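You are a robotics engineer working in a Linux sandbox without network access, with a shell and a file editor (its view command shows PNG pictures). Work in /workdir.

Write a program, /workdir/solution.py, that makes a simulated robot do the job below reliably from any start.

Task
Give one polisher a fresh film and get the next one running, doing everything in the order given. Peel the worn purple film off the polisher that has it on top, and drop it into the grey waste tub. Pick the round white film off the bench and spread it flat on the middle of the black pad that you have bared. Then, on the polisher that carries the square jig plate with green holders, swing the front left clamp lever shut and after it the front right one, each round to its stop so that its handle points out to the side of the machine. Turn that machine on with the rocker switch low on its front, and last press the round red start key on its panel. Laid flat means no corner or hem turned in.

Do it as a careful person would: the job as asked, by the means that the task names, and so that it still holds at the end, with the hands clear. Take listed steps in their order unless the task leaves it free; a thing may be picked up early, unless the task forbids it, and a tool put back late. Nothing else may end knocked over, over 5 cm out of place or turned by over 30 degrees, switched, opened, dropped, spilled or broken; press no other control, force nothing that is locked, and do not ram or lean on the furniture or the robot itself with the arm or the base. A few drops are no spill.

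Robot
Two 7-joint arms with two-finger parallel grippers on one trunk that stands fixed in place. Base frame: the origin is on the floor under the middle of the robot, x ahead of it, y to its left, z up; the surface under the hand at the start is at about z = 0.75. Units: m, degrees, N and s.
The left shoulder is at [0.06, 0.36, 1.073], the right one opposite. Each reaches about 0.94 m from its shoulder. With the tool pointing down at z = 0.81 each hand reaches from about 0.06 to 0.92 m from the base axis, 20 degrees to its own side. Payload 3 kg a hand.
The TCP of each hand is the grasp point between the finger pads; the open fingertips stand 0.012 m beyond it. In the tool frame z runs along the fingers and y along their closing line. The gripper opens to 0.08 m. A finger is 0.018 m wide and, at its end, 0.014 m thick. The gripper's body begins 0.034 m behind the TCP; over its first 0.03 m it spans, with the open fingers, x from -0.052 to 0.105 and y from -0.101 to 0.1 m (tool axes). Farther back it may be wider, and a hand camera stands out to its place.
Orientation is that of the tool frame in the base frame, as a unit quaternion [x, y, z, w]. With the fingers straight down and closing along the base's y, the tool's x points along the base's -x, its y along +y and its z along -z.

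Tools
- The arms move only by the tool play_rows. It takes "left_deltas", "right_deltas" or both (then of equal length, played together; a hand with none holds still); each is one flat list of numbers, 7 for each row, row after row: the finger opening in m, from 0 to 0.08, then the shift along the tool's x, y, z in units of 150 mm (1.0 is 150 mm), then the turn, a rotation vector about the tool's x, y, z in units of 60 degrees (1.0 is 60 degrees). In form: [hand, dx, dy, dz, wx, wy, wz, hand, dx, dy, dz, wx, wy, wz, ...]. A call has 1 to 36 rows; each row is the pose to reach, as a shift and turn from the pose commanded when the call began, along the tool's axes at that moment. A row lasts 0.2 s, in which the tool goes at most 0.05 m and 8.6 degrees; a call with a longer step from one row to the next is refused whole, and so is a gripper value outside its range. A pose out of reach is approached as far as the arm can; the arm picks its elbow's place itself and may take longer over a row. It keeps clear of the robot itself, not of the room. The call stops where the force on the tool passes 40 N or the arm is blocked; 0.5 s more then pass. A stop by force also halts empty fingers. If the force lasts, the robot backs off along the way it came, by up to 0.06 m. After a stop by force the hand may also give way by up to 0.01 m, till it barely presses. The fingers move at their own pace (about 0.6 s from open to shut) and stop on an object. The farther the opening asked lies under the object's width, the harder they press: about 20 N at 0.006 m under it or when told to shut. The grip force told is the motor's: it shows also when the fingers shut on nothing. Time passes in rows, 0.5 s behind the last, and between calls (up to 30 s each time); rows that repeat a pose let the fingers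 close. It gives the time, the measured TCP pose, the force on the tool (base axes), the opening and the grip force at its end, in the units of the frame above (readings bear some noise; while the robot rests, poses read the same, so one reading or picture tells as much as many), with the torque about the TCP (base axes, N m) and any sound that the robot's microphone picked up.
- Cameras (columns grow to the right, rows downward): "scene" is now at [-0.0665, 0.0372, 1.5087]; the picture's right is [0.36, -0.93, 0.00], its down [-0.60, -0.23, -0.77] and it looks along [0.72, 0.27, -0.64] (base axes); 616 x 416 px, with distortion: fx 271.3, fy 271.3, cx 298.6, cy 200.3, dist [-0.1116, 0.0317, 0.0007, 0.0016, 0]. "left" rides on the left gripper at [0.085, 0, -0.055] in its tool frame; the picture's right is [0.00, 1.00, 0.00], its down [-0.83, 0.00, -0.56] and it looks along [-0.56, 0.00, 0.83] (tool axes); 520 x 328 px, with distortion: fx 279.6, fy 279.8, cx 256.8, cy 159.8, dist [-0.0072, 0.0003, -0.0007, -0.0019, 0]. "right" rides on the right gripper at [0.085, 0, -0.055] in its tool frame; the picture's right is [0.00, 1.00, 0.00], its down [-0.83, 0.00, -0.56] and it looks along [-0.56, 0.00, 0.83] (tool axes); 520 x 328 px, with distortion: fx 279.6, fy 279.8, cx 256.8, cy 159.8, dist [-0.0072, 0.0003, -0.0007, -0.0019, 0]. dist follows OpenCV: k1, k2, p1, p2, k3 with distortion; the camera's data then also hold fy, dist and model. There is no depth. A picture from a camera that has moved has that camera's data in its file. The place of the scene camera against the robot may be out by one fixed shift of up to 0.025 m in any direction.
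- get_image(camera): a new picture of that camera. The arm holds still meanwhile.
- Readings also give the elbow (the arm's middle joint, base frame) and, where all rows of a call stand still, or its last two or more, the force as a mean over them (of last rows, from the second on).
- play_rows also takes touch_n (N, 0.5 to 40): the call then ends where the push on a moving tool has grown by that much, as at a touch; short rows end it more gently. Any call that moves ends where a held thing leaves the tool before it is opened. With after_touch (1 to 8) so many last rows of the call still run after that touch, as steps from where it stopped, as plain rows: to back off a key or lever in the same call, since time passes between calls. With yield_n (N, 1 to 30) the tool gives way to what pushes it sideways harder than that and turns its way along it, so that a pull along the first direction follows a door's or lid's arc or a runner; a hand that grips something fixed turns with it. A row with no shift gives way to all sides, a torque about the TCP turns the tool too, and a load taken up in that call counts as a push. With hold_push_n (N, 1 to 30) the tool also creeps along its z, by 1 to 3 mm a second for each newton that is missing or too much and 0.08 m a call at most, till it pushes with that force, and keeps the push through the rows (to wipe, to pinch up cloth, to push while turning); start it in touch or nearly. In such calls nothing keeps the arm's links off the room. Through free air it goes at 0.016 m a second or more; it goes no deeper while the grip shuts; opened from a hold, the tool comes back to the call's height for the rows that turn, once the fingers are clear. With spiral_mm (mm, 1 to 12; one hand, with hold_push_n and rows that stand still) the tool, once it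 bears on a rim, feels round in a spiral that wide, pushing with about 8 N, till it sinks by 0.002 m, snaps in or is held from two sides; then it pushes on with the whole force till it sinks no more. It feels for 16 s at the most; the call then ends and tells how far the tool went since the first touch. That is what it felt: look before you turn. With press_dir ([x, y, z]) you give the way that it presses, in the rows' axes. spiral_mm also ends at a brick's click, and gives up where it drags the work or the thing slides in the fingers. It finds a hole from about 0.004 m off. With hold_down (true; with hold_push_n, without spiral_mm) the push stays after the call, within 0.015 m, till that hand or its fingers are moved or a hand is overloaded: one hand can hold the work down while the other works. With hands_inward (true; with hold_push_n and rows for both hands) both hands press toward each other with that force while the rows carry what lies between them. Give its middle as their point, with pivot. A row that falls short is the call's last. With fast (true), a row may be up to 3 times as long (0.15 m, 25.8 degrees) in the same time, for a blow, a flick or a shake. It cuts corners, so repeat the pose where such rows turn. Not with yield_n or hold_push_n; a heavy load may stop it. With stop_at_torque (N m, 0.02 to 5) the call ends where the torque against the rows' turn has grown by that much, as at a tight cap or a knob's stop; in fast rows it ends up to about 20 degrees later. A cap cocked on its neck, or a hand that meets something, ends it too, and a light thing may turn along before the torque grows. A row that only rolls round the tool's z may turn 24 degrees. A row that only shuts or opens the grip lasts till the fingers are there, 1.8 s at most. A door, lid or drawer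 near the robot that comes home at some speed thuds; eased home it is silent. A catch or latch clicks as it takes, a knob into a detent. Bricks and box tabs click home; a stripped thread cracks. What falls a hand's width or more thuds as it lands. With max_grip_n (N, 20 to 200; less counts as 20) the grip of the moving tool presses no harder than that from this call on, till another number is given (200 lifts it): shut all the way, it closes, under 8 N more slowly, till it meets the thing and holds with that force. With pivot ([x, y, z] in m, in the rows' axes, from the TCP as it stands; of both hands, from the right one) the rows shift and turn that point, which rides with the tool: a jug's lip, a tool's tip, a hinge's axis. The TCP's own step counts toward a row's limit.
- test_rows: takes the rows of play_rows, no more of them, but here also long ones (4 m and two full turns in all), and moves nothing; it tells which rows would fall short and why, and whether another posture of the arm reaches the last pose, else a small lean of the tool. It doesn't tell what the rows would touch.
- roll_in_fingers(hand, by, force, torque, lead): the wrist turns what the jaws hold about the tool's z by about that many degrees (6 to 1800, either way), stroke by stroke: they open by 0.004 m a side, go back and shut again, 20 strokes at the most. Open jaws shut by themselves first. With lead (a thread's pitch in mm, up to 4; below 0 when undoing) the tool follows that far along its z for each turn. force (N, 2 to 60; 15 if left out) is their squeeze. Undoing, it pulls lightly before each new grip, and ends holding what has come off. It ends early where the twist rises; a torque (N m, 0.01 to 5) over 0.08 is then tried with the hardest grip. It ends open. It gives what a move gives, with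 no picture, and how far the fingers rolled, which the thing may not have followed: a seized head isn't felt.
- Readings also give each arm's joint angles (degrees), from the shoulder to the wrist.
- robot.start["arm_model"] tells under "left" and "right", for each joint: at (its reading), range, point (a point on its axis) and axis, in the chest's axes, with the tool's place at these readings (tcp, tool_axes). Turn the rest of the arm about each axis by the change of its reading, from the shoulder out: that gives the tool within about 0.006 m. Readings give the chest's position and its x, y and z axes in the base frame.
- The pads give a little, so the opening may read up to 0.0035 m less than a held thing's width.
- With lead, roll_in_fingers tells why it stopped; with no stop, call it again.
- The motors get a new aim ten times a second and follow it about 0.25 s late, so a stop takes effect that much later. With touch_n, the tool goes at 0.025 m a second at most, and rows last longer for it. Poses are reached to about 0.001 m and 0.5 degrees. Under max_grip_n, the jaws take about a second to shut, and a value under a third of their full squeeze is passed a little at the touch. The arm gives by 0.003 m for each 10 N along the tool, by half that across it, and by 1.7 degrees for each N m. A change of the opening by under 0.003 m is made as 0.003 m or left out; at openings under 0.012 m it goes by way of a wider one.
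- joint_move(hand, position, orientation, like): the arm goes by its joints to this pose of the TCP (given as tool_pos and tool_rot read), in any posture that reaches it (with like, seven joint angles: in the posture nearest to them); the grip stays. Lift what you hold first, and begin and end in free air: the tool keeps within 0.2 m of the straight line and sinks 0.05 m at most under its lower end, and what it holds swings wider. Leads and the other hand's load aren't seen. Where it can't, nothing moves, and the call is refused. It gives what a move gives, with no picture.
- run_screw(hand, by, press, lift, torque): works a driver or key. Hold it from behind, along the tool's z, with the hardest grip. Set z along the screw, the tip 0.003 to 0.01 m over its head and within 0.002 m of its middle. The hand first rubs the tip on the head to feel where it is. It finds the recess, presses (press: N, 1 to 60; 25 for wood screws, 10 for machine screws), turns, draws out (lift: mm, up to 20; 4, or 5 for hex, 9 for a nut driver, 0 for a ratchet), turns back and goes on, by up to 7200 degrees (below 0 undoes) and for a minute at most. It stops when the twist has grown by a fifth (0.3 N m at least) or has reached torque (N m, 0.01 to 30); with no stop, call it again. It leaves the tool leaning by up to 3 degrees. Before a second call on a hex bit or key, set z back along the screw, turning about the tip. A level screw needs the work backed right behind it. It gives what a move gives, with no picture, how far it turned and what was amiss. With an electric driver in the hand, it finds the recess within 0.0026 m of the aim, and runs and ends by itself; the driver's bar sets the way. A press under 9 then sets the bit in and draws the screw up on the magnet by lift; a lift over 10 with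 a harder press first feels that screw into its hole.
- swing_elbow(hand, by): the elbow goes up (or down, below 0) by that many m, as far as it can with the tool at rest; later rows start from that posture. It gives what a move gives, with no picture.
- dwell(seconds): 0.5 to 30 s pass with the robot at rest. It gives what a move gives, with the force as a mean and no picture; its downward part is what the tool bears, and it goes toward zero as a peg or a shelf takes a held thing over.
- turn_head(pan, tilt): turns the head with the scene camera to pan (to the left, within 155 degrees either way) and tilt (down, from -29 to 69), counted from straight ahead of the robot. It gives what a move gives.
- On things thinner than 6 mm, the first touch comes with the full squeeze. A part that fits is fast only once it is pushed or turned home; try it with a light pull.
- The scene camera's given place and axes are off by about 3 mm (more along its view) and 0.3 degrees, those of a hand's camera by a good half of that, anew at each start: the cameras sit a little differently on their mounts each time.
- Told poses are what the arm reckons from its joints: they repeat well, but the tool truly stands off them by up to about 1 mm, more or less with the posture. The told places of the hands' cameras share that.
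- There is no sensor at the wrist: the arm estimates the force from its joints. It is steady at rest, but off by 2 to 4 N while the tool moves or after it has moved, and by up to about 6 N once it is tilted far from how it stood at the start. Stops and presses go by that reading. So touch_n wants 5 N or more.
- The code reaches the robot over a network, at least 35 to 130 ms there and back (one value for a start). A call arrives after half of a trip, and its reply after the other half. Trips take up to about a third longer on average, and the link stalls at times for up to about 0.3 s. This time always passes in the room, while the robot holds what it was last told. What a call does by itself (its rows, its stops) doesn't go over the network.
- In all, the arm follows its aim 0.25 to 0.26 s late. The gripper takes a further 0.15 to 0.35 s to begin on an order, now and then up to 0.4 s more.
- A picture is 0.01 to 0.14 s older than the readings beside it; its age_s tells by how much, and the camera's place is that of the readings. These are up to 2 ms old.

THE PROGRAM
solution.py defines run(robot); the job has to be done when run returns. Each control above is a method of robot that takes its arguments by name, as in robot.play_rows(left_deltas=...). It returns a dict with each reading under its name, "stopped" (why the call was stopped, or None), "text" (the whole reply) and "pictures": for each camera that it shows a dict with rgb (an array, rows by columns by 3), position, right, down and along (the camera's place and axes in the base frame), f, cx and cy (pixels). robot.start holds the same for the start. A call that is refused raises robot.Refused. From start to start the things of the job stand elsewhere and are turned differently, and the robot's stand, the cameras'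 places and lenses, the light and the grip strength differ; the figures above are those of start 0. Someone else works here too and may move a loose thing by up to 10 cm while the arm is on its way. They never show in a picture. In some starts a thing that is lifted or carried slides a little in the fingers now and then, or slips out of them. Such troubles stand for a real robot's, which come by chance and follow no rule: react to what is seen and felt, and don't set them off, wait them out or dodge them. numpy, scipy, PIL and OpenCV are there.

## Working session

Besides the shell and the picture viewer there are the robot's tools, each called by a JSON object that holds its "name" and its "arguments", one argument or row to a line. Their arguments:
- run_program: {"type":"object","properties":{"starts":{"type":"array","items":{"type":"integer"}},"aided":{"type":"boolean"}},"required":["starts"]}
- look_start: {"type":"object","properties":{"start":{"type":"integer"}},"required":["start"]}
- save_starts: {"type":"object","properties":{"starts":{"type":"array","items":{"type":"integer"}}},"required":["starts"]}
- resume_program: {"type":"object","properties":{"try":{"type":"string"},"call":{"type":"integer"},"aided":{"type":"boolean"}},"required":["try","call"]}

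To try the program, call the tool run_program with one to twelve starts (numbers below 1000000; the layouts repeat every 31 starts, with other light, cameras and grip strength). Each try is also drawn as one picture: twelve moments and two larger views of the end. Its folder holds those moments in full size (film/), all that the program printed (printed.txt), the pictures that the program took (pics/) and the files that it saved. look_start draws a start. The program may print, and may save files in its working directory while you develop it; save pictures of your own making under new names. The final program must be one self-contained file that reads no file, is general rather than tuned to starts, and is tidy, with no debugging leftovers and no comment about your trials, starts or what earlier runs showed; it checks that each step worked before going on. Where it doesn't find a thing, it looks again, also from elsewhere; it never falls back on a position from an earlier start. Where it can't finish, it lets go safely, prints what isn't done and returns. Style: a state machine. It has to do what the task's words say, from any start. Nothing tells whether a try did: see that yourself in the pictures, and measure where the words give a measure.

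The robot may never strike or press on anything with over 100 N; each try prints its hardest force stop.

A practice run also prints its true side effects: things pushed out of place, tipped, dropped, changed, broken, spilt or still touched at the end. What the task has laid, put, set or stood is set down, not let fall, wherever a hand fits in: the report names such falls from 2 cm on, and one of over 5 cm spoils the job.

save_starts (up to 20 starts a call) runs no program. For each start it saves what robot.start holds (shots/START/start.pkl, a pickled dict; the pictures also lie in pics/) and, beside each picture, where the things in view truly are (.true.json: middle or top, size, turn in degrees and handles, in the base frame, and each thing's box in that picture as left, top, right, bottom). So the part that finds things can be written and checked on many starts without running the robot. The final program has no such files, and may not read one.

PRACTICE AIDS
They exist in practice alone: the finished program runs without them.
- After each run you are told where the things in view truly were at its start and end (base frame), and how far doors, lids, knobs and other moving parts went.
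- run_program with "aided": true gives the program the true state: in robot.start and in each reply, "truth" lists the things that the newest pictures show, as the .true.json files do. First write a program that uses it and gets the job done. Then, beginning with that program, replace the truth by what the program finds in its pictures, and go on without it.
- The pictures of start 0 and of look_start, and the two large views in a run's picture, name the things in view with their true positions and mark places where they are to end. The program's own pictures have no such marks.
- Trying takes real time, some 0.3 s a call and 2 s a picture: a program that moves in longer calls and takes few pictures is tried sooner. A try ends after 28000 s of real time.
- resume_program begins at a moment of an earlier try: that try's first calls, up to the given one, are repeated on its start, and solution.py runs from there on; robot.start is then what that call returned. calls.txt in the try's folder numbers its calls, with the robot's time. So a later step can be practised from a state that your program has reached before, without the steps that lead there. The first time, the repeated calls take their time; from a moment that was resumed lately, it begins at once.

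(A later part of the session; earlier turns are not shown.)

{"name": "run_program", "arguments": {
  "starts": [219,221,102,250,115,95,237,228],
  "aided": true
}}

```text
start 219: the program ran to its end; ended at 267 s after 161 calls; force stops 0; side effects: none; picture: runs/040_start219/film.png
truly, at the start (base frame, m): polishing film middle [0.612, 0.419, 1.019], its own corners [[0.567, 0.464, 1.019], [0.567, 0.374, 1.019], [0.657, 0.374, 1.019], [0.657, 0.464, 1.019]], 100% lying open; waste water tub middle [0.309, 0.083, 0.8], turned 88.0 degrees; polishing film middle [0.34, 0.4, 0.75], its own corners [[0.295, 0.445, 0.75], [0.295, 0.355, 0.75], [0.385, 0.355, 0.75], [0.385, 0.445, 0.75]], 100% lying open; first polisher pad seat top [0.612, 0.419, 1.019], turned -90.0 degrees; front left clamp lever middle [0.508, 0.014, 1.043], turned to 115.0 degrees (shut 0.0, open 115.0); front right clamp lever middle [0.502, -0.162, 1.043], turned to 115.0 degrees (shut 0.0, open 115.0); mains switch middle [0.439, -0.152, 0.785], turned to -12.0 degrees (shut -12.0, open 12.0); start key middle [0.459, -0.125, 0.87], slid to -0.0 (shut 0.0, open 0.001); front right clamp lever middle [0.497, 0.324, 1.043], turned to 112.0 degrees (shut 0.0, open 115.0); green-holder polishing jig middle [0.611, -0.072, 1.029], turned -91.0 degrees; back right clamp lever middle [0.701, -0.181, 1.043], turned to 0.0 degrees (shut 0.0, open 115.0); front left clamp lever middle [0.501, 0.501, 1.043], turned to 115.0 degrees (shut 0.0, open 115.0); rubber polishing pad middle [0.612, 0.419, 1.016], turned -90.0 degrees; back right clamp lever middle [0.713, 0.326, 1.043], turned to 115.0 degrees (shut 0.0, open 115.0); platen middle [0.612, 0.419, 1.008], turned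 to -0.0 degrees (shut 0.0, open 360.0); back left clamp lever middle [0.708, 0.034, 1.043], turned to 0.0 degrees (shut 0.0, open 115.0)
truly, at the end (base frame, m): polishing film middle [0.309, 0.078, 0.77], its own corners [[0.255, 0.076, 0.754], [0.301, 0.019, 0.763], [0.366, 0.078, 0.754], [0.314, 0.139, 0.774]], 95% lying open; waste water tub middle [0.309, 0.083, 0.8], turned 88.0 degrees; polishing film middle [0.611, 0.419, 1.02], its own corners [[0.547, 0.42, 1.019], [0.61, 0.356, 1.021], [0.674, 0.418, 1.019], [0.611, 0.483, 1.019]], 100% lying open; first polisher pad seat top [0.612, 0.419, 1.019], turned -90.0 degrees; front left clamp lever middle [0.514, 0.036, 1.043], turned to 0.0 degrees (shut 0.0, open 115.0); front right clamp lever middle [0.519, -0.179, 1.043], turned to 0.0 degrees (shut 0.0, open 115.0); mains switch middle [0.439, -0.152, 0.785], turned to 12.0 degrees (shut -12.0, open 12.0); start key middle [0.459, -0.125, 0.87], slid to -0.0 (shut 0.0, open 0.001); front right clamp lever middle [0.497, 0.324, 1.043], turned to 112.0 degrees (shut 0.0, open 115.0); front left clamp lever middle [0.501, 0.501, 1.043], turned to 115.0 degrees (shut 0.0, open 115.0); rubber polishing pad middle [0.612, 0.419, 1.016], turned -90.0 degrees; platen middle [0.612, 0.419, 1.008], turned to -0.0 degrees (shut 0.0, open 360.0); bottle cap middle [0.56, -0.505, 0.902], turned -70.0 degrees; start key middle [0.454, 0.362, 0.87], slid to -0.0 (shut 0.0, open 0.001); clear key middle [0.454, 0.384, 0.87], slid to -0.0 (shut 0.0, open 0.001); front left clamp lever middle [0.667, -0.765, 1.043], turned to 115.0 degrees (shut 0.0, open 115.0)
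truly, parts that move: front left clamp lever turns from 0 (shut) to 115 (open) degrees: 115 at the start, -0 to 115 on the way, 0 at the end; front right clamp lever turns from 0 (shut) to 115 (open) degrees: 115 at the start, -0 to 115 on the way, 0 at the end; mains switch turns from -12 (shut) to 12 (open) degrees: -12 at the start, -12 to 12 on the way, 12 at the end; start key slides from 0 (shut) to 1 (open) mm: -0 at the start, -0 to 1 on the way, -0 at the end; front right clamp lever turns from 0 (shut) to 115 (open) degrees: 112 at the start, 112 to 112 on the way, 112 at the end; back right clamp lever turns from 0 (shut) to 115 (open) degrees: 0 at the start, 0 to 0 on the way, 0 at the end; front left clamp lever turns from 0 (shut) to 115 (open) degrees: 115 at the start, 115 to 115 on the way, 115 at the end; back right clamp lever turns from 0 (shut) to 115 (open) degrees: 115 at the start, 115 to 115 on the way, 115 at the end
Could not pick the white film up: the film stayed on the bench.
The job is done.

start 221: the program ran to its end; ended at 330 s after 218 calls; force stops 0; side effects: none; picture: runs/040_start221/film.png
truly, at the start (base frame, m): polishing film middle [0.712, 0.419, 1.019], its own corners [[0.667, 0.464, 1.019], [0.667, 0.374, 1.019], [0.757, 0.374, 1.019], [0.757, 0.464, 1.019]], 100% lying open; waste water tub middle [0.403, 0.146, 0.8], turned -88.0 degrees; polishing film middle [0.44, 0.4, 0.75], its own corners [[0.395, 0.445, 0.75], [0.395, 0.355, 0.75], [0.485, 0.355, 0.75], [0.485, 0.445, 0.75]], 100% lying open; first polisher pad seat top [0.712, 0.419, 1.019], turned -90.0 degrees; front left clamp lever middle [0.608, 0.014, 1.043], turned to 115.0 degrees (shut 0.0, open 115.0); front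 right clamp lever middle [0.602, -0.162, 1.043], turned to 115.0 degrees (shut 0.0, open 115.0); mains switch middle [0.539, -0.152, 0.785], turned to -12.0 degrees (shut -12.0, open 12.0); start key middle [0.559, -0.125, 0.87], slid to -0.0 (shut 0.0, open 0.001); front right clamp lever middle [0.597, 0.324, 1.043], turned to 112.0 degrees (shut 0.0, open 115.0); front left clamp lever middle [0.601, 0.501, 1.043], turned to 115.0 degrees (shut 0.0, open 115.0); rubber polishing pad middle [0.712, 0.419, 1.016], turned -90.0 degrees; platen middle [0.712, 0.419, 1.008], turned to -0.0 degrees (shut 0.0, open 360.0); green-holder polishing jig middle [0.711, -0.072, 1.029], turned -91.0 degrees; bottle cap middle [0.563, 0.117, 0.902], turned -70.0 degrees; start key middle [0.554, 0.362, 0.87], slid to -0.0 (shut 0.0, open 0.001); back right clamp lever middle [0.813, 0.326, 1.043], turned to 115.0 degrees (shut 0.0, open 115.0)
truly, at the end (base frame, m): polishing film middle [0.403, 0.144, 0.769], its own corners [[0.415, 0.202, 0.782], [0.344, 0.155, 0.774], [0.393, 0.087, 0.754], [0.461, 0.134, 0.755]], 97% lying open; waste water tub middle [0.403, 0.146, 0.8], turned -88.0 degrees; polishing film middle [0.71, 0.418, 1.023], its own corners [[0.673, 0.47, 1.022], [0.66, 0.383, 1.02], [0.745, 0.366, 1.021], [0.762, 0.454, 1.019]], 100% lying open; first polisher pad seat top [0.712, 0.419, 1.019], turned -90.0 degrees; front left clamp lever middle [0.614, 0.036, 1.043], turned to 0.0 degrees (shut 0.0, open 115.0); front right clamp lever middle [0.619, -0.179, 1.043], turned to 0.0 degrees (shut 0.0, open 115.0); mains switch middle [0.539, -0.152, 0.785], turned to 12.0 degrees (shut -12.0, open 12.0); start key middle [0.559, -0.125, 0.87], slid to -0.0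 (shut 0.0, open 0.001); front right clamp lever middle [0.597, 0.324, 1.043], turned to 112.0 degrees (shut 0.0, open 115.0); front left clamp lever middle [0.601, 0.501, 1.043], turned to 115.0 degrees (shut 0.0, open 115.0); rubber polishing pad middle [0.712, 0.419, 1.016], turned -90.0 degrees; platen middle [0.712, 0.419, 1.008], turned to -0.0 degrees (shut 0.0, open 360.0); back right clamp lever middle [0.813, 0.326, 1.043], turned to 115.0 degrees (shut 0.0, open 115.0); back left clamp lever middle [0.81, 0.503, 1.043], turned to 115.0 degrees (shut 0.0, open 115.0); bottle cap middle [0.66, -0.505, 0.902], turned -70.0 degrees; bottle cap middle [0.563, 0.117, 0.902], turned -70.0 degrees
truly, parts that move: front left clamp lever turns from 0 (shut) to 115 (open) degrees: 115 at the start, -0 to 115 on the way, 0 at the end; front right clamp lever turns from 0 (shut) to 115 (open) degrees: 115 at the start, -0 to 115 on the way, 0 at the end; mains switch turns from -12 (shut) to 12 (open) degrees: -12 at the start, -12 to 12 on the way, 12 at the end; start key slides from 0 (shut) to 1 (open) mm: -0 at the start, -0 to 0.8 on the way, -0 at the end; front right clamp lever turns from 0 (shut) to 115 (open) degrees: 112 at the start, 112 to 112 on the way, 112 at the end; front left clamp lever turns from 0 (shut) to 115 (open) degrees: 115 at the start, 115 to 115 on the way, 115 at the end; platen turns from 0 (shut) to 360 (open) degrees: -0 at the start, -138.5 to -0 on the way, -0 at the end; back right clamp lever turns from 0 (shut) to 115 (open) degrees: 115 at the start, 0 to 115 on the way, 115 at the end
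Could not pick the white film up: the film stayed on the bench.
Could not pick the white film up: the film stayed on the bench.
Could not pick the white film up: the film stayed on the bench.
Could not pick the white film up: the film stayed on the bench.
Could not pick the white film up: the film stayed on the bench.
Could not pick the white film up: the film stayed on the bench.
The job is done.

start 102: the program ran to its end; ended at 177 s after 104 calls; force stops 0; side effects: none; picture: runs/040_start102/film.png
truly, at the start (base frame, m): polishing film middle [0.712, 0.469, 1.019], its own corners [[0.667, 0.514, 1.019], [0.667, 0.424, 1.019], [0.757, 0.424, 1.019], [0.757, 0.514, 1.019]], 100% lying open; waste water tub middle [0.421, 0.17, 0.8], turned -6.0 degrees; polishing film middle [0.44, 0.45, 0.75], its own corners [[0.395, 0.495, 0.75], [0.395, 0.405, 0.75], [0.485, 0.405, 0.75], [0.485, 0.495, 0.75]], 100% lying open; first polisher pad seat top [0.712, 0.469, 1.019], turned -90.0 degrees; front left clamp lever middle [0.608, 0.064, 1.043], turned to 115.0 degrees (shut 0.0, open 115.0); front right clamp lever middle [0.602, -0.112, 1.043], turned to 115.0 degrees (shut 0.0, open 115.0); mains switch middle [0.539, -0.102, 0.785], turned to -12.0 degrees (shut -12.0, open 12.0); start key middle [0.559, -0.075, 0.87], slid to -0.0 (shut 0.0, open 0.001); front right clamp lever middle [0.597, 0.374, 1.043], turned to 112.0 degrees (shut 0.0, open 115.0); front left clamp lever middle [0.601, 0.551, 1.043], turned to 115.0 degrees (shut 0.0, open 115.0); green-holder polishing jig middle [0.711, -0.023, 1.029], turned -91.0 degrees; rubber polishing pad middle [0.712, 0.469, 1.016], turned -90.0 degrees; platen middle [0.712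, 0.469, 1.008], turned to -0.0 degrees (shut 0.0, open 360.0); back right clamp lever middle [0.801, -0.131, 1.043], turned to 0.0 degrees (shut 0.0, open 115.0); back right clamp lever middle [0.813, 0.375, 1.043], turned to 115.0 degrees (shut 0.0, open 115.0)
truly, at the end (base frame, m): polishing film middle [0.417, 0.17, 0.763], its own corners [[0.373, 0.211, 0.754], [0.373, 0.129, 0.769], [0.459, 0.129, 0.754], [0.461, 0.212, 0.758]], 99% lying open; waste water tub middle [0.421, 0.17, 0.8], turned -6.0 degrees; polishing film middle [0.711, 0.47, 1.02], its own corners [[0.672, 0.519, 1.021], [0.662, 0.43, 1.019], [0.751, 0.42, 1.019], [0.761, 0.509, 1.019]], 100% lying open; first polisher pad seat top [0.712, 0.469, 1.019], turned -90.0 degrees; front left clamp lever middle [0.614, 0.086, 1.043], turned to 0.0 degrees (shut 0.0, open 115.0); front right clamp lever middle [0.619, -0.129, 1.043], turned to 0.0 degrees (shut 0.0, open 115.0); mains switch middle [0.539, -0.102, 0.785], turned to 12.0 degrees (shut -12.0, open 12.0); start key middle [0.559, -0.075, 0.87], slid to -0.0 (shut 0.0, open 0.001); front right clamp lever middle [0.597, 0.374, 1.043], turned to 112.0 degrees (shut 0.0, open 115.0); front left clamp lever middle [0.601, 0.551, 1.043], turned to 115.0 degrees (shut 0.0, open 115.0); rubber polishing pad middle [0.712, 0.469, 1.016], turned -90.0 degrees; platen middle [0.712, 0.469, 1.008], turned to 0.0 degrees (shut 0.0, open 360.0); start key middle [0.554, 0.411, 0.87], slid to -0.0 (shut 0.0, open 0.001); back right clamp lever middle [0.813, 0.375, 1.043], turned to 115.0 degrees (shut 0.0, open 115.0); back left clamp lever middle [0.811, 0.552, 1.043], turned to 115.0 degrees (shut 0.0, open 115.0); bottle cap middle [0.66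, -0.455, 0.902], turned -70.0 degrees
truly, parts that move: front left clamp lever turns from 0 (shut) to 115 (open) degrees: 115 at the start, -0 to 115 on the way, 0 at the end; front right clamp lever turns from 0 (shut) to 115 (open) degrees: 115 at the start, -0 to 115 on the way, 0 at the end; mains switch turns from -12 (shut) to 12 (open) degrees: -12 at the start, -12 to 12 on the way, 12 at the end; start key slides from 0 (shut) to 1 (open) mm: -0 at the start, -0 to 0.9 on the way, -0 at the end; front right clamp lever turns from 0 (shut) to 115 (open) degrees: 112 at the start, 112 to 112 on the way, 112 at the end; front left clamp lever turns from 0 (shut) to 115 (open) degrees: 115 at the start, 115 to 115 on the way, 115 at the end; platen turns from 0 (shut) to 360 (open) degrees: -0 at the start, -424.9 to -0 on the way, 0 at the end; back right clamp lever turns from 0 (shut) to 115 (open) degrees: 0 at the start, 0 to 0 on the way, 0 at the end
The job is done.

start 250: the program ran to its end; ended at 49 s after 34 calls; force stops 10, the hardest at 58 N; side effects: film purple is still touched; picture: runs/040_start250/film.png
truly, at the start (base frame, m): polishing film middle [0.612, 0.419, 1.019], its own corners [[0.567, 0.464, 1.019], [0.567, 0.374, 1.019], [0.657, 0.374, 1.019], [0.657, 0.464, 1.019]], 100% lying open; waste water tub middle [0.309, 0.083, 0.8], turned 88.0 degrees; polishing film middle [0.34, 0.4, 0.75], its own corners [[0.295, 0.445, 0.75], [0.295, 0.355, 0.75], [0.385, 0.355, 0.75], [0.385, 0.445, 0.75]], 100% lying open; first polisher pad seat top [0.612, 0.419, 1.019], turned -90.0 degrees; front left clamp lever middle [0.508, 0.014, 1.043], turned to 115.0 degrees (shut 0.0, open 115.0); front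 right clamp lever middle [0.502, -0.162, 1.043], turned to 115.0 degrees (shut 0.0, open 115.0); mains switch middle [0.439, -0.152, 0.785], turned to -12.0 degrees (shut -12.0, open 12.0); start key middle [0.459, -0.125, 0.87], slid to -0.0 (shut 0.0, open 0.001); green-holder polishing jig middle [0.611, -0.072, 1.029], turned -91.0 degrees; platen middle [0.618, -0.069, 1.008], turned to 0.0 degrees (shut 0.0, open 360.0); back right clamp lever middle [0.701, -0.181, 1.043], turned to 0.0 degrees (shut 0.0, open 115.0); back left clamp lever middle [0.708, 0.034, 1.043], turned to 0.0 degrees (shut 0.0, open 115.0); front right clamp lever middle [0.497, 0.324, 1.043], turned to 112.0 degrees (shut 0.0, open 115.0); front left clamp lever middle [0.501, 0.501, 1.043], turned to 115.0 degrees (shut 0.0, open 115.0); rubber polishing pad middle [0.612, 0.419, 1.016], turned -90.0 degrees; platen middle [0.612, 0.419, 1.008], turned to -0.0 degrees (shut 0.0, open 360.0)
truly, at the end (base frame, m): polishing film middle [0.371, 0.267, 1.105], its own corners [[0.324, 0.285, 1.104], [0.326, 0.247, 1.108], [0.407, 0.244, 1.081], [0.405, 0.286, 1.074]], 43% lying open; waste water tub middle [0.309, 0.083, 0.8], turned 88.0 degrees; polishing film middle [0.34, 0.4, 0.75], its own corners [[0.295, 0.445, 0.75], [0.295, 0.355, 0.75], [0.385, 0.355, 0.75], [0.385, 0.445, 0.75]], 100% lying open; front left clamp lever middle [0.508, 0.014, 1.043], turned to 115.0 degrees (shut 0.0, open 115.0); front right clamp lever middle [0.502, -0.162, 1.043], turned to 115.0 degrees (shut 0.0, open 115.0); mains switch middle [0.439, -0.152, 0.785], turned to -12.0 degrees (shut -12.0, open 12.0); start key middle [0.459, -0.125, 0.87], slid to -0.0 (shut 0.0, open 0.001); front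 right clamp lever middle [0.497, 0.324, 1.043], turned to 112.0 degrees (shut 0.0, open 115.0); front left clamp lever middle [0.501, 0.501, 1.043], turned to 115.0 degrees (shut 0.0, open 115.0); bottle cap middle [0.463, 0.117, 0.902], turned -70.0 degrees; start key middle [0.454, 0.362, 0.87], slid to -0.0 (shut 0.0, open 0.001); clear key middle [0.454, 0.384, 0.87], slid to -0.0 (shut 0.0, open 0.001); jog key middle [0.454, 0.406, 0.87], slid to -0.0 (shut 0.0, open 0.001); rubber polishing pad middle [0.612, 0.419, 1.016], turned -90.0 degrees; platen middle [0.612, 0.419, 1.008], turned to 0.0 degrees (shut 0.0, open 360.0); down key middle [0.454, 0.429, 0.87], slid to -0.0 (shut 0.0, open 0.001)
truly, parts that move: front left clamp lever turns from 0 (shut) to 115 (open) degrees: 115 at the start, 115 to 115 on the way, 115 at the end; front right clamp lever turns from 0 (shut) to 115 (open) degrees: 115 at the start, 115 to 115 on the way, 115 at the end; mains switch turns from -12 (shut) to 12 (open) degrees: -12 at the start, -12 to -12 on the way, -12 at the end; start key slides from 0 (shut) to 1 (open) mm: -0 at the start, -0 to -0 on the way, -0 at the end; platen turns from 0 (shut) to 360 (open) degrees: 0 at the start, 0 to 0 on the way, 0 at the end; back right clamp lever turns from 0 (shut) to 115 (open) degrees: 0 at the start, 0 to 115 on the way, 115 at the end; back left clamp lever turns from 0 (shut) to 115 (open) degrees: 0 at the start, 0 to 115 on the way, 115 at the end; front right clamp lever turns from 0 (shut) to 115 (open) degrees: 112 at the start, 112 to 112 on the way, 112 at the end
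Could not find the tub: the left hand met something on its way.
Could not find the tub: the left hand met something on its way.
Could not drop the purple film into the tub: the left hand met something on its way.
Could not find the tub: the left hand met something on its way.
Could not find the tub: the left hand met something on its way.
Could not find the tub: the left hand met something on its way.
Could not find the tub: the left hand met something on its way.
Could not find the tub: the left hand met something on its way.
Could not take the hands clear: the left hand met something on its way.
Not done: find the tub; drop the purple film into the tub; find the white film; pick the white film up; lay the white film on the pad; spread the white film on the middle of the pad; shut the front left lever; shut the front right lever; turn the jig polisher on; press its start key.

start 115: the program ran to its end; ended at 196 s after 115 calls; force stops 0; side effects: none; picture: runs/040_start115/film.png
truly, at the start (base frame, m): polishing film middle [0.562, 0.469, 1.019], its own corners [[0.517, 0.514, 1.019], [0.517, 0.424, 1.019], [0.607, 0.424, 1.019], [0.607, 0.514, 1.019]], 100% lying open; waste water tub middle [0.265, 0.184, 0.8], turned -104.0 degrees; polishing film middle [0.29, 0.45, 0.75], its own corners [[0.245, 0.495, 0.75], [0.245, 0.405, 0.75], [0.335, 0.405, 0.75], [0.335, 0.495, 0.75]], 100% lying open; first polisher pad seat top [0.562, 0.469, 1.019], turned -90.0 degrees; front left clamp lever middle [0.458, 0.064, 1.043], turned to 115.0 degrees (shut 0.0, open 115.0); front right clamp lever middle [0.452, -0.112, 1.043], turned to 115.0 degrees (shut 0.0, open 115.0); mains switch middle [0.389, -0.102, 0.785], turned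 to -12.0 degrees (shut -12.0, open 12.0); start key middle [0.409, -0.075, 0.87], slid to -0.0 (shut 0.0, open 0.001); green-holder polishing jig middle [0.561, -0.022, 1.029], turned -91.0 degrees; back right clamp lever middle [0.651, -0.131, 1.043], turned to 0.0 degrees (shut 0.0, open 115.0); front right clamp lever middle [0.447, 0.374, 1.043], turned to 112.0 degrees (shut 0.0, open 115.0); back right clamp lever middle [0.663, 0.375, 1.043], turned to 115.0 degrees (shut 0.0, open 115.0); rubber polishing pad middle [0.562, 0.469, 1.016], turned -90.0 degrees; back left clamp lever middle [0.658, 0.084, 1.043], turned to 0.0 degrees (shut 0.0, open 115.0); platen middle [0.562, 0.469, 1.008], turned to -0.0 degrees (shut 0.0, open 360.0); front left clamp lever middle [0.451, 0.551, 1.043], turned to 115.0 degrees (shut 0.0, open 115.0)
truly, at the end (base frame, m): polishing film middle [0.26, 0.173, 0.768], its own corners [[0.254, 0.234, 0.779], [0.202, 0.163, 0.787], [0.266, 0.112, 0.755], [0.32, 0.183, 0.755]], 97% lying open; waste water tub middle [0.265, 0.184, 0.8], turned -104.0 degrees; polishing film middle [0.561, 0.47, 1.019], its own corners [[0.51, 0.508, 1.021], [0.523, 0.419, 1.019], [0.612, 0.432, 1.021], [0.599, 0.521, 1.019]], 100% lying open; first polisher pad seat top [0.562, 0.469, 1.019], turned -90.0 degrees; front left clamp lever middle [0.464, 0.086, 1.043], turned to 0.0 degrees (shut 0.0, open 115.0); front right clamp lever middle [0.469, -0.129, 1.043], turned to 0.0 degrees (shut 0.0, open 115.0); mains switch middle [0.389, -0.102, 0.785], turned to 12.0 degrees (shut -12.0, open 12.0); start key middle [0.409, -0.075, 0.87], slid to -0.0 (shut 0.0, open 0.001); front right clamp lever middle [0.447, 0.374, 1.043], turned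 to 112.0 degrees (shut 0.0, open 115.0); front left clamp lever middle [0.451, 0.551, 1.043], turned to 115.0 degrees (shut 0.0, open 115.0); front left clamp lever middle [0.617, -0.715, 1.043], turned to 115.0 degrees (shut 0.0, open 115.0); rubber polishing pad middle [0.562, 0.469, 1.016], turned -90.0 degrees; platen middle [0.562, 0.469, 1.008], turned to 0.0 degrees (shut 0.0, open 360.0); bottle cap middle [0.51, -0.455, 0.902], turned -70.0 degrees; start key middle [0.404, 0.411, 0.87], slid to -0.0 (shut 0.0, open 0.001); clear key middle [0.404, 0.434, 0.87], slid to -0.0 (shut 0.0, open 0.001)
truly, parts that move: front left clamp lever turns from 0 (shut) to 115 (open) degrees: 115 at the start, -0 to 115 on the way, 0 at the end; front right clamp lever turns from 0 (shut) to 115 (open) degrees: 115 at the start, -0 to 115 on the way, 0 at the end; mains switch turns from -12 (shut) to 12 (open) degrees: -12 at the start, -12 to 12 on the way, 12 at the end; start key slides from 0 (shut) to 1 (open) mm: -0 at the start, -0 to 1 on the way, -0 at the end; back right clamp lever turns from 0 (shut) to 115 (open) degrees: 0 at the start, 0 to 0 on the way, 0 at the end; front right clamp lever turns from 0 (shut) to 115 (open) degrees: 112 at the start, 112 to 112 on the way, 112 at the end; back right clamp lever turns from 0 (shut) to 115 (open) degrees: 115 at the start, 115 to 115 on the way, 115 at the end; back left clamp lever turns from 0 (shut) to 115 (open) degrees: 0 at the start, 0 to 115 on the way, 0 at the end
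The job is done.

start 95: the program ran to its end; ended at 156 s after 88 calls; force stops 0; side effects: none; picture: runs/040_start95/film.png
truly, at the start (base frame, m): polishing film middle [0.612, 0.419, 1.019], its own corners [[0.567, 0.464, 1.019], [0.567, 0.374, 1.019], [0.657, 0.374, 1.019], [0.657, 0.464, 1.019]], 100% lying open; waste water tub middle [0.309, 0.083, 0.8], turned 88.0 degrees; polishing film middle [0.34, 0.4, 0.75], its own corners [[0.295, 0.445, 0.75], [0.295, 0.355, 0.75], [0.385, 0.355, 0.75], [0.385, 0.445, 0.75]], 100% lying open; first polisher pad seat top [0.612, 0.419, 1.019], turned -90.0 degrees; front left clamp lever middle [0.508, 0.014, 1.043], turned to 115.0 degrees (shut 0.0, open 115.0); front right clamp lever middle [0.502, -0.162, 1.043], turned to 115.0 degrees (shut 0.0, open 115.0); mains switch middle [0.439, -0.152, 0.785], turned to -12.0 degrees (shut -12.0, open 12.0); start key middle [0.459, -0.125, 0.87], slid to -0.0 (shut 0.0, open 0.001); back right clamp lever middle [0.701, -0.181, 1.043], turned to 0.0 degrees (shut 0.0, open 115.0); front right clamp lever middle [0.497, 0.324, 1.043], turned to 112.0 degrees (shut 0.0, open 115.0); green-holder polishing jig middle [0.611, -0.073, 1.029], turned -91.0 degrees; back left clamp lever middle [0.708, 0.034, 1.043], turned to 0.0 degrees (shut 0.0, open 115.0); back right clamp lever middle [0.713, 0.325, 1.043], turned to 115.0 degrees (shut 0.0, open 115.0); rubber polishing pad middle [0.612, 0.419, 1.016], turned -90.0 degrees; platen middle [0.612, 0.419, 1.008], turned to -0.0 degrees (shut 0.0, open 360.0); front left clamp lever middle [0.501, 0.501, 1.043], turned to 115.0 degrees (shut 0.0, open 115.0)
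truly, at the end (base frame, m): polishing film middle [0.309, 0.086, 0.764], its own corners [[0.255, 0.061, 0.754], [0.329, 0.029, 0.758], [0.364, 0.11, 0.756], [0.289, 0.142, 0.758]], 98% lying open; waste water tub middle [0.309, 0.083, 0.8], turned 88.0 degrees; polishing film middle [0.61, 0.417, 1.019], its own corners [[0.56, 0.455, 1.021], [0.571, 0.366, 1.019], [0.66, 0.378, 1.019], [0.649, 0.467, 1.019]], 100% lying open; first polisher pad seat top [0.612, 0.419, 1.019], turned -90.0 degrees; front left clamp lever middle [0.514, 0.036, 1.043], turned to 0.0 degrees (shut 0.0, open 115.0); front right clamp lever middle [0.519, -0.179, 1.043], turned to 0.0 degrees (shut 0.0, open 115.0); mains switch middle [0.439, -0.152, 0.785], turned to 12.0 degrees (shut -12.0, open 12.0); start key middle [0.459, -0.125, 0.87], slid to -0.0 (shut 0.0, open 0.001); front right clamp lever middle [0.497, 0.324, 1.043], turned to 112.0 degrees (shut 0.0, open 115.0); front left clamp lever middle [0.501, 0.501, 1.043], turned to 115.0 degrees (shut 0.0, open 115.0); rubber polishing pad middle [0.612, 0.419, 1.016], turned -90.0 degrees; platen middle [0.612, 0.419, 1.008], turned to 0.0 degrees (shut 0.0, open 360.0); bottle cap middle [0.56, -0.505, 0.902], turned -70.0 degrees; front left clamp lever middle [0.667, -0.765, 1.043], turned to 115.0 degrees (shut 0.0, open 115.0); start key middle [0.454, 0.361, 0.87], slid to -0.0 (shut 0.0, open 0.001); clear key middle [0.454, 0.384, 0.87], slid to -0.0 (shut 0.0, open 0.001)
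truly, parts that move: front left clamp lever turns from 0 (shut) to 115 (open) degrees: 115 at the start, -0 to 115 on the way, 0 at the end; front right clamp lever turns from 0 (shut) to 115 (open) degrees: 115 at the start, -0 to 115 on the way, 0 at the end; mains switch turns from -12 (shut) to 12 (open) degrees: -12 at the start, -12 to 12 on the way, 12 at the end; start key slides from 0 (shut) to 1 (open) mm: -0 at the start, -0 to 0.5 on the way, -0 at the end; back right clamp lever turns from 0 (shut) to 115 (open) degrees: 0 at the start, 0 to 0 on the way, 0 at the end; front right clamp lever turns from 0 (shut) to 115 (open) degrees: 112 at the start, 112 to 112 on the way, 112 at the end; back left clamp lever turns from 0 (shut) to 115 (open) degrees: 0 at the start, 0 to 115 on the way, 0 at the end; back right clamp lever turns from 0 (shut) to 115 (open) degrees: 115 at the start, 115 to 115 on the way, 115 at the end
The job is done.

start 237: the program ran to its end; ended at 437 s after 249 calls; force stops 0; side effects: none; picture: runs/040_start237/film.png
truly, at the start (base frame, m): polishing film middle [0.712, 0.369, 1.019], its own corners [[0.667, 0.414, 1.019], [0.667, 0.324, 1.019], [0.757, 0.324, 1.019], [0.757, 0.414, 1.019]], 100% lying open; waste water tub middle [0.42, 0.169, 0.8], turned -17.0 degrees; polishing film middle [0.44, 0.35, 0.75], its own corners [[0.395, 0.395, 0.75], [0.395, 0.305, 0.75], [0.485, 0.305, 0.75], [0.485, 0.395, 0.75]], 100% lying open; first polisher pad seat top [0.712, 0.369, 1.019], turned -90.0 degrees; front left clamp lever middle [0.608, -0.036, 1.043], turned to 115.0 degrees (shut 0.0, open 115.0); front right clamp lever middle [0.602, -0.212, 1.043], turned to 115.0 degrees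 (shut 0.0, open 115.0); mains switch middle [0.539, -0.202, 0.785], turned to -12.0 degrees (shut -12.0, open 12.0); start key middle [0.559, -0.175, 0.87], slid to -0.0 (shut 0.0, open 0.001); front right clamp lever middle [0.597, 0.274, 1.043], turned to 112.0 degrees (shut 0.0, open 115.0); front left clamp lever middle [0.601, 0.451, 1.043], turned to 115.0 degrees (shut 0.0, open 115.0); rubber polishing pad middle [0.712, 0.369, 1.016], turned -90.0 degrees; platen middle [0.712, 0.369, 1.008], turned to -0.0 degrees (shut 0.0, open 360.0); back right clamp lever middle [0.813, 0.276, 1.043], turned to 115.0 degrees (shut 0.0, open 115.0); back left clamp lever middle [0.81, 0.453, 1.043], turned to 115.0 degrees (shut 0.0, open 115.0); green-holder polishing jig middle [0.711, -0.122, 1.029], turned -91.0 degrees; start key middle [0.554, 0.312, 0.87], slid to -0.0 (shut 0.0, open 0.001)
truly, at the end (base frame, m): polishing film middle [0.419, 0.168, 0.762], its own corners [[0.374, 0.21, 0.754], [0.376, 0.125, 0.756], [0.463, 0.126, 0.759], [0.462, 0.212, 0.762]], 100% lying open; waste water tub middle [0.42, 0.169, 0.8], turned -17.0 degrees; polishing film middle [0.71, 0.369, 1.02], its own corners [[0.67, 0.418, 1.02], [0.661, 0.329, 1.022], [0.751, 0.32, 1.019], [0.759, 0.41, 1.019]], 100% lying open; first polisher pad seat top [0.712, 0.369, 1.019], turned -90.0 degrees; front left clamp lever middle [0.614, -0.014, 1.043], turned to 0.0 degrees (shut 0.0, open 115.0); front right clamp lever middle [0.619, -0.229, 1.043], turned to -0.0 degrees (shut 0.0, open 115.0); mains switch middle [0.539, -0.202, 0.785], turned to -12.0 degrees (shut -12.0, open 12.0); start key middle [0.559, -0.175, 0.87], slid to -0.0 (shut 0.0, open 0.001); front right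 clamp lever middle [0.597, 0.274, 1.043], turned to 112.0 degrees (shut 0.0, open 115.0); front left clamp lever middle [0.601, 0.451, 1.043], turned to 115.0 degrees (shut 0.0, open 115.0); rubber polishing pad middle [0.712, 0.369, 1.016], turned -90.0 degrees; platen middle [0.712, 0.369, 1.008], turned to 0.0 degrees (shut 0.0, open 360.0); start key middle [0.554, 0.312, 0.87], slid to -0.0 (shut 0.0, open 0.001); clear key middle [0.554, 0.334, 0.87], slid to -0.0 (shut 0.0, open 0.001); jog key middle [0.554, 0.356, 0.87], slid to -0.0 (shut 0.0, open 0.001); down key middle [0.554, 0.379, 0.87], slid to -0.0 (shut 0.0, open 0.001)
truly, parts that move: front left clamp lever turns from 0 (shut) to 115 (open) degrees: 115 at the start, -0 to 115 on the way, 0 at the end; front right clamp lever turns from 0 (shut) to 115 (open) degrees: 115 at the start, -0 to 115 on the way, -0 at the end; mains switch turns from -12 (shut) to 12 (open) degrees: -12 at the start, -12 to -12 on the way, -12 at the end; start key slides from 0 (shut) to 1 (open) mm: -0 at the start, -0 to -0 on the way, -0 at the end; front right clamp lever turns from 0 (shut) to 115 (open) degrees: 112 at the start, 112 to 112 on the way, 112 at the end; front left clamp lever turns from 0 (shut) to 115 (open) degrees: 115 at the start, 115 to 115 on the way, 115 at the end; platen turns from 0 (shut) to 360 (open) degrees: -0 at the start, -0 to -0 on the way, 0 at the end; back right clamp lever turns from 0 (shut) to 115 (open) degrees: 115 at the start, 0 to 115 on the way, 0 at the end
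Could not pick the white film up: the film stayed on the bench.
Could not pick the white film up: the film stayed on the bench.
Could not pick the white film up: the film stayed on the bench.
Could not shut the front right lever: the lever did not come to its stop.
Could not shut the front right lever: the lever did not come to its stop.
Could not shut the front right lever: the lever did not come to its stop.
Could not shut the front right lever: the lever did not come to its stop.
Could not shut the front right lever: the lever did not come to its stop.
Could not shut the front right lever: the lever did not come to its stop.
Could not shut the front right lever: the lever did not come to its stop.
Could not shut the front right lever: the lever did not come to its stop.
Not done: shut the front right lever; turn the jig polisher on; press its start key.

start 228: the program ran to its end; ended at 218 s after 128 calls; force stops 0; side effects: none; picture: runs/040_start228/film.png
truly, at the start (base frame, m): polishing film middle [0.712, 0.419, 1.019], its own corners [[0.667, 0.464, 1.019], [0.667, 0.374, 1.019], [0.757, 0.374, 1.019], [0.757, 0.464, 1.019]], 100% lying open; waste water tub middle [0.413, 0.23, 0.8], turned 79.0 degrees; polishing film middle [0.44, 0.4, 0.75], its own corners [[0.395, 0.445, 0.75], [0.395, 0.355, 0.75], [0.485, 0.355, 0.75], [0.485, 0.445, 0.75]], 100% lying open; first polisher pad seat top [0.712, 0.419, 1.019], turned -90.0 degrees; front left clamp lever middle [0.608, 0.014, 1.043], turned to 115.0 degrees (shut 0.0, open 115.0); front right clamp lever middle [0.602, -0.162, 1.043], turned to 115.0 degrees (shut 0.0, open 115.0); mains switch middle [0.539, -0.152, 0.785], turned to -12.0 degrees (shut -12.0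, open 12.0); start key middle [0.559, -0.125, 0.87], slid to -0.0 (shut 0.0, open 0.001); front right clamp lever middle [0.597, 0.324, 1.043], turned to 112.0 degrees (shut 0.0, open 115.0); front left clamp lever middle [0.601, 0.501, 1.043], turned to 115.0 degrees (shut 0.0, open 115.0); rubber polishing pad middle [0.712, 0.419, 1.016], turned -90.0 degrees; platen middle [0.712, 0.419, 1.008], turned to -0.0 degrees (shut 0.0, open 360.0); green-holder polishing jig middle [0.711, -0.073, 1.029], turned -91.0 degrees; back right clamp lever middle [0.813, 0.325, 1.043], turned to 115.0 degrees (shut 0.0, open 115.0); back right clamp lever middle [0.801, -0.181, 1.043], turned to 0.0 degrees (shut 0.0, open 115.0); bottle cap middle [0.563, 0.117, 0.902], turned -70.0 degrees
truly, at the end (base frame, m): polishing film middle [0.413, 0.233, 0.768], its own corners [[0.355, 0.214, 0.769], [0.43, 0.176, 0.767], [0.472, 0.252, 0.762], [0.398, 0.289, 0.754]], 99% lying open; waste water tub middle [0.413, 0.23, 0.8], turned 79.0 degrees; polishing film middle [0.71, 0.418, 1.021], its own corners [[0.658, 0.453, 1.022], [0.674, 0.365, 1.02], [0.763, 0.382, 1.021], [0.746, 0.47, 1.022]], 100% lying open; first polisher pad seat top [0.712, 0.419, 1.019], turned -90.0 degrees; front left clamp lever middle [0.614, 0.036, 1.043], turned to 0.0 degrees (shut 0.0, open 115.0); front right clamp lever middle [0.619, -0.179, 1.043], turned to 0.0 degrees (shut 0.0, open 115.0); mains switch middle [0.539, -0.152, 0.785], turned to 12.0 degrees (shut -12.0, open 12.0); start key middle [0.559, -0.125, 0.87], slid to -0.0 (shut 0.0, open 0.001); front right clamp lever middle [0.597, 0.324, 1.043], turned to 112.0 degrees (shut 0.0, open 115.0); front left clamp lever middle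 [0.601, 0.501, 1.043], turned to 115.0 degrees (shut 0.0, open 115.0); rubber polishing pad middle [0.712, 0.419, 1.016], turned -90.0 degrees; platen middle [0.712, 0.419, 1.008], turned to -0.0 degrees (shut 0.0, open 360.0); start key middle [0.554, 0.361, 0.87], slid to -0.0 (shut 0.0, open 0.001); clear key middle [0.554, 0.384, 0.87], slid to -0.0 (shut 0.0, open 0.001); jog key middle [0.554, 0.406, 0.87], slid to -0.0 (shut 0.0, open 0.001); down key middle [0.554, 0.429, 0.87], slid to -0.0 (shut 0.0, open 0.001)
truly, parts that move: front left clamp lever turns from 0 (shut) to 115 (open) degrees: 115 at the start, -0 to 115 on the way, 0 at the end; front right clamp lever turns from 0 (shut) to 115 (open) degrees: 115 at the start, -0 to 115 on the way, 0 at the end; mains switch turns from -12 (shut) to 12 (open) degrees: -12 at the start, -12 to 12 on the way, 12 at the end; start key slides from 0 (shut) to 1 (open) mm: -0 at the start, -0 to 0.9 on the way, -0 at the end; front right clamp lever turns from 0 (shut) to 115 (open) degrees: 112 at the start, 112 to 112 on the way, 112 at the end; front left clamp lever turns from 0 (shut) to 115 (open) degrees: 115 at the start, 115 to 115 on the way, 115 at the end; platen turns from 0 (shut) to 360 (open) degrees: -0 at the start, -2918 to -0 on the way, -0 at the end; back right clamp lever turns from 0 (shut) to 115 (open) degrees: 115 at the start, 115 to 115 on the way, 115 at the end
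Could not pick the white film up: the film stayed on the bench.
The job is done.
```

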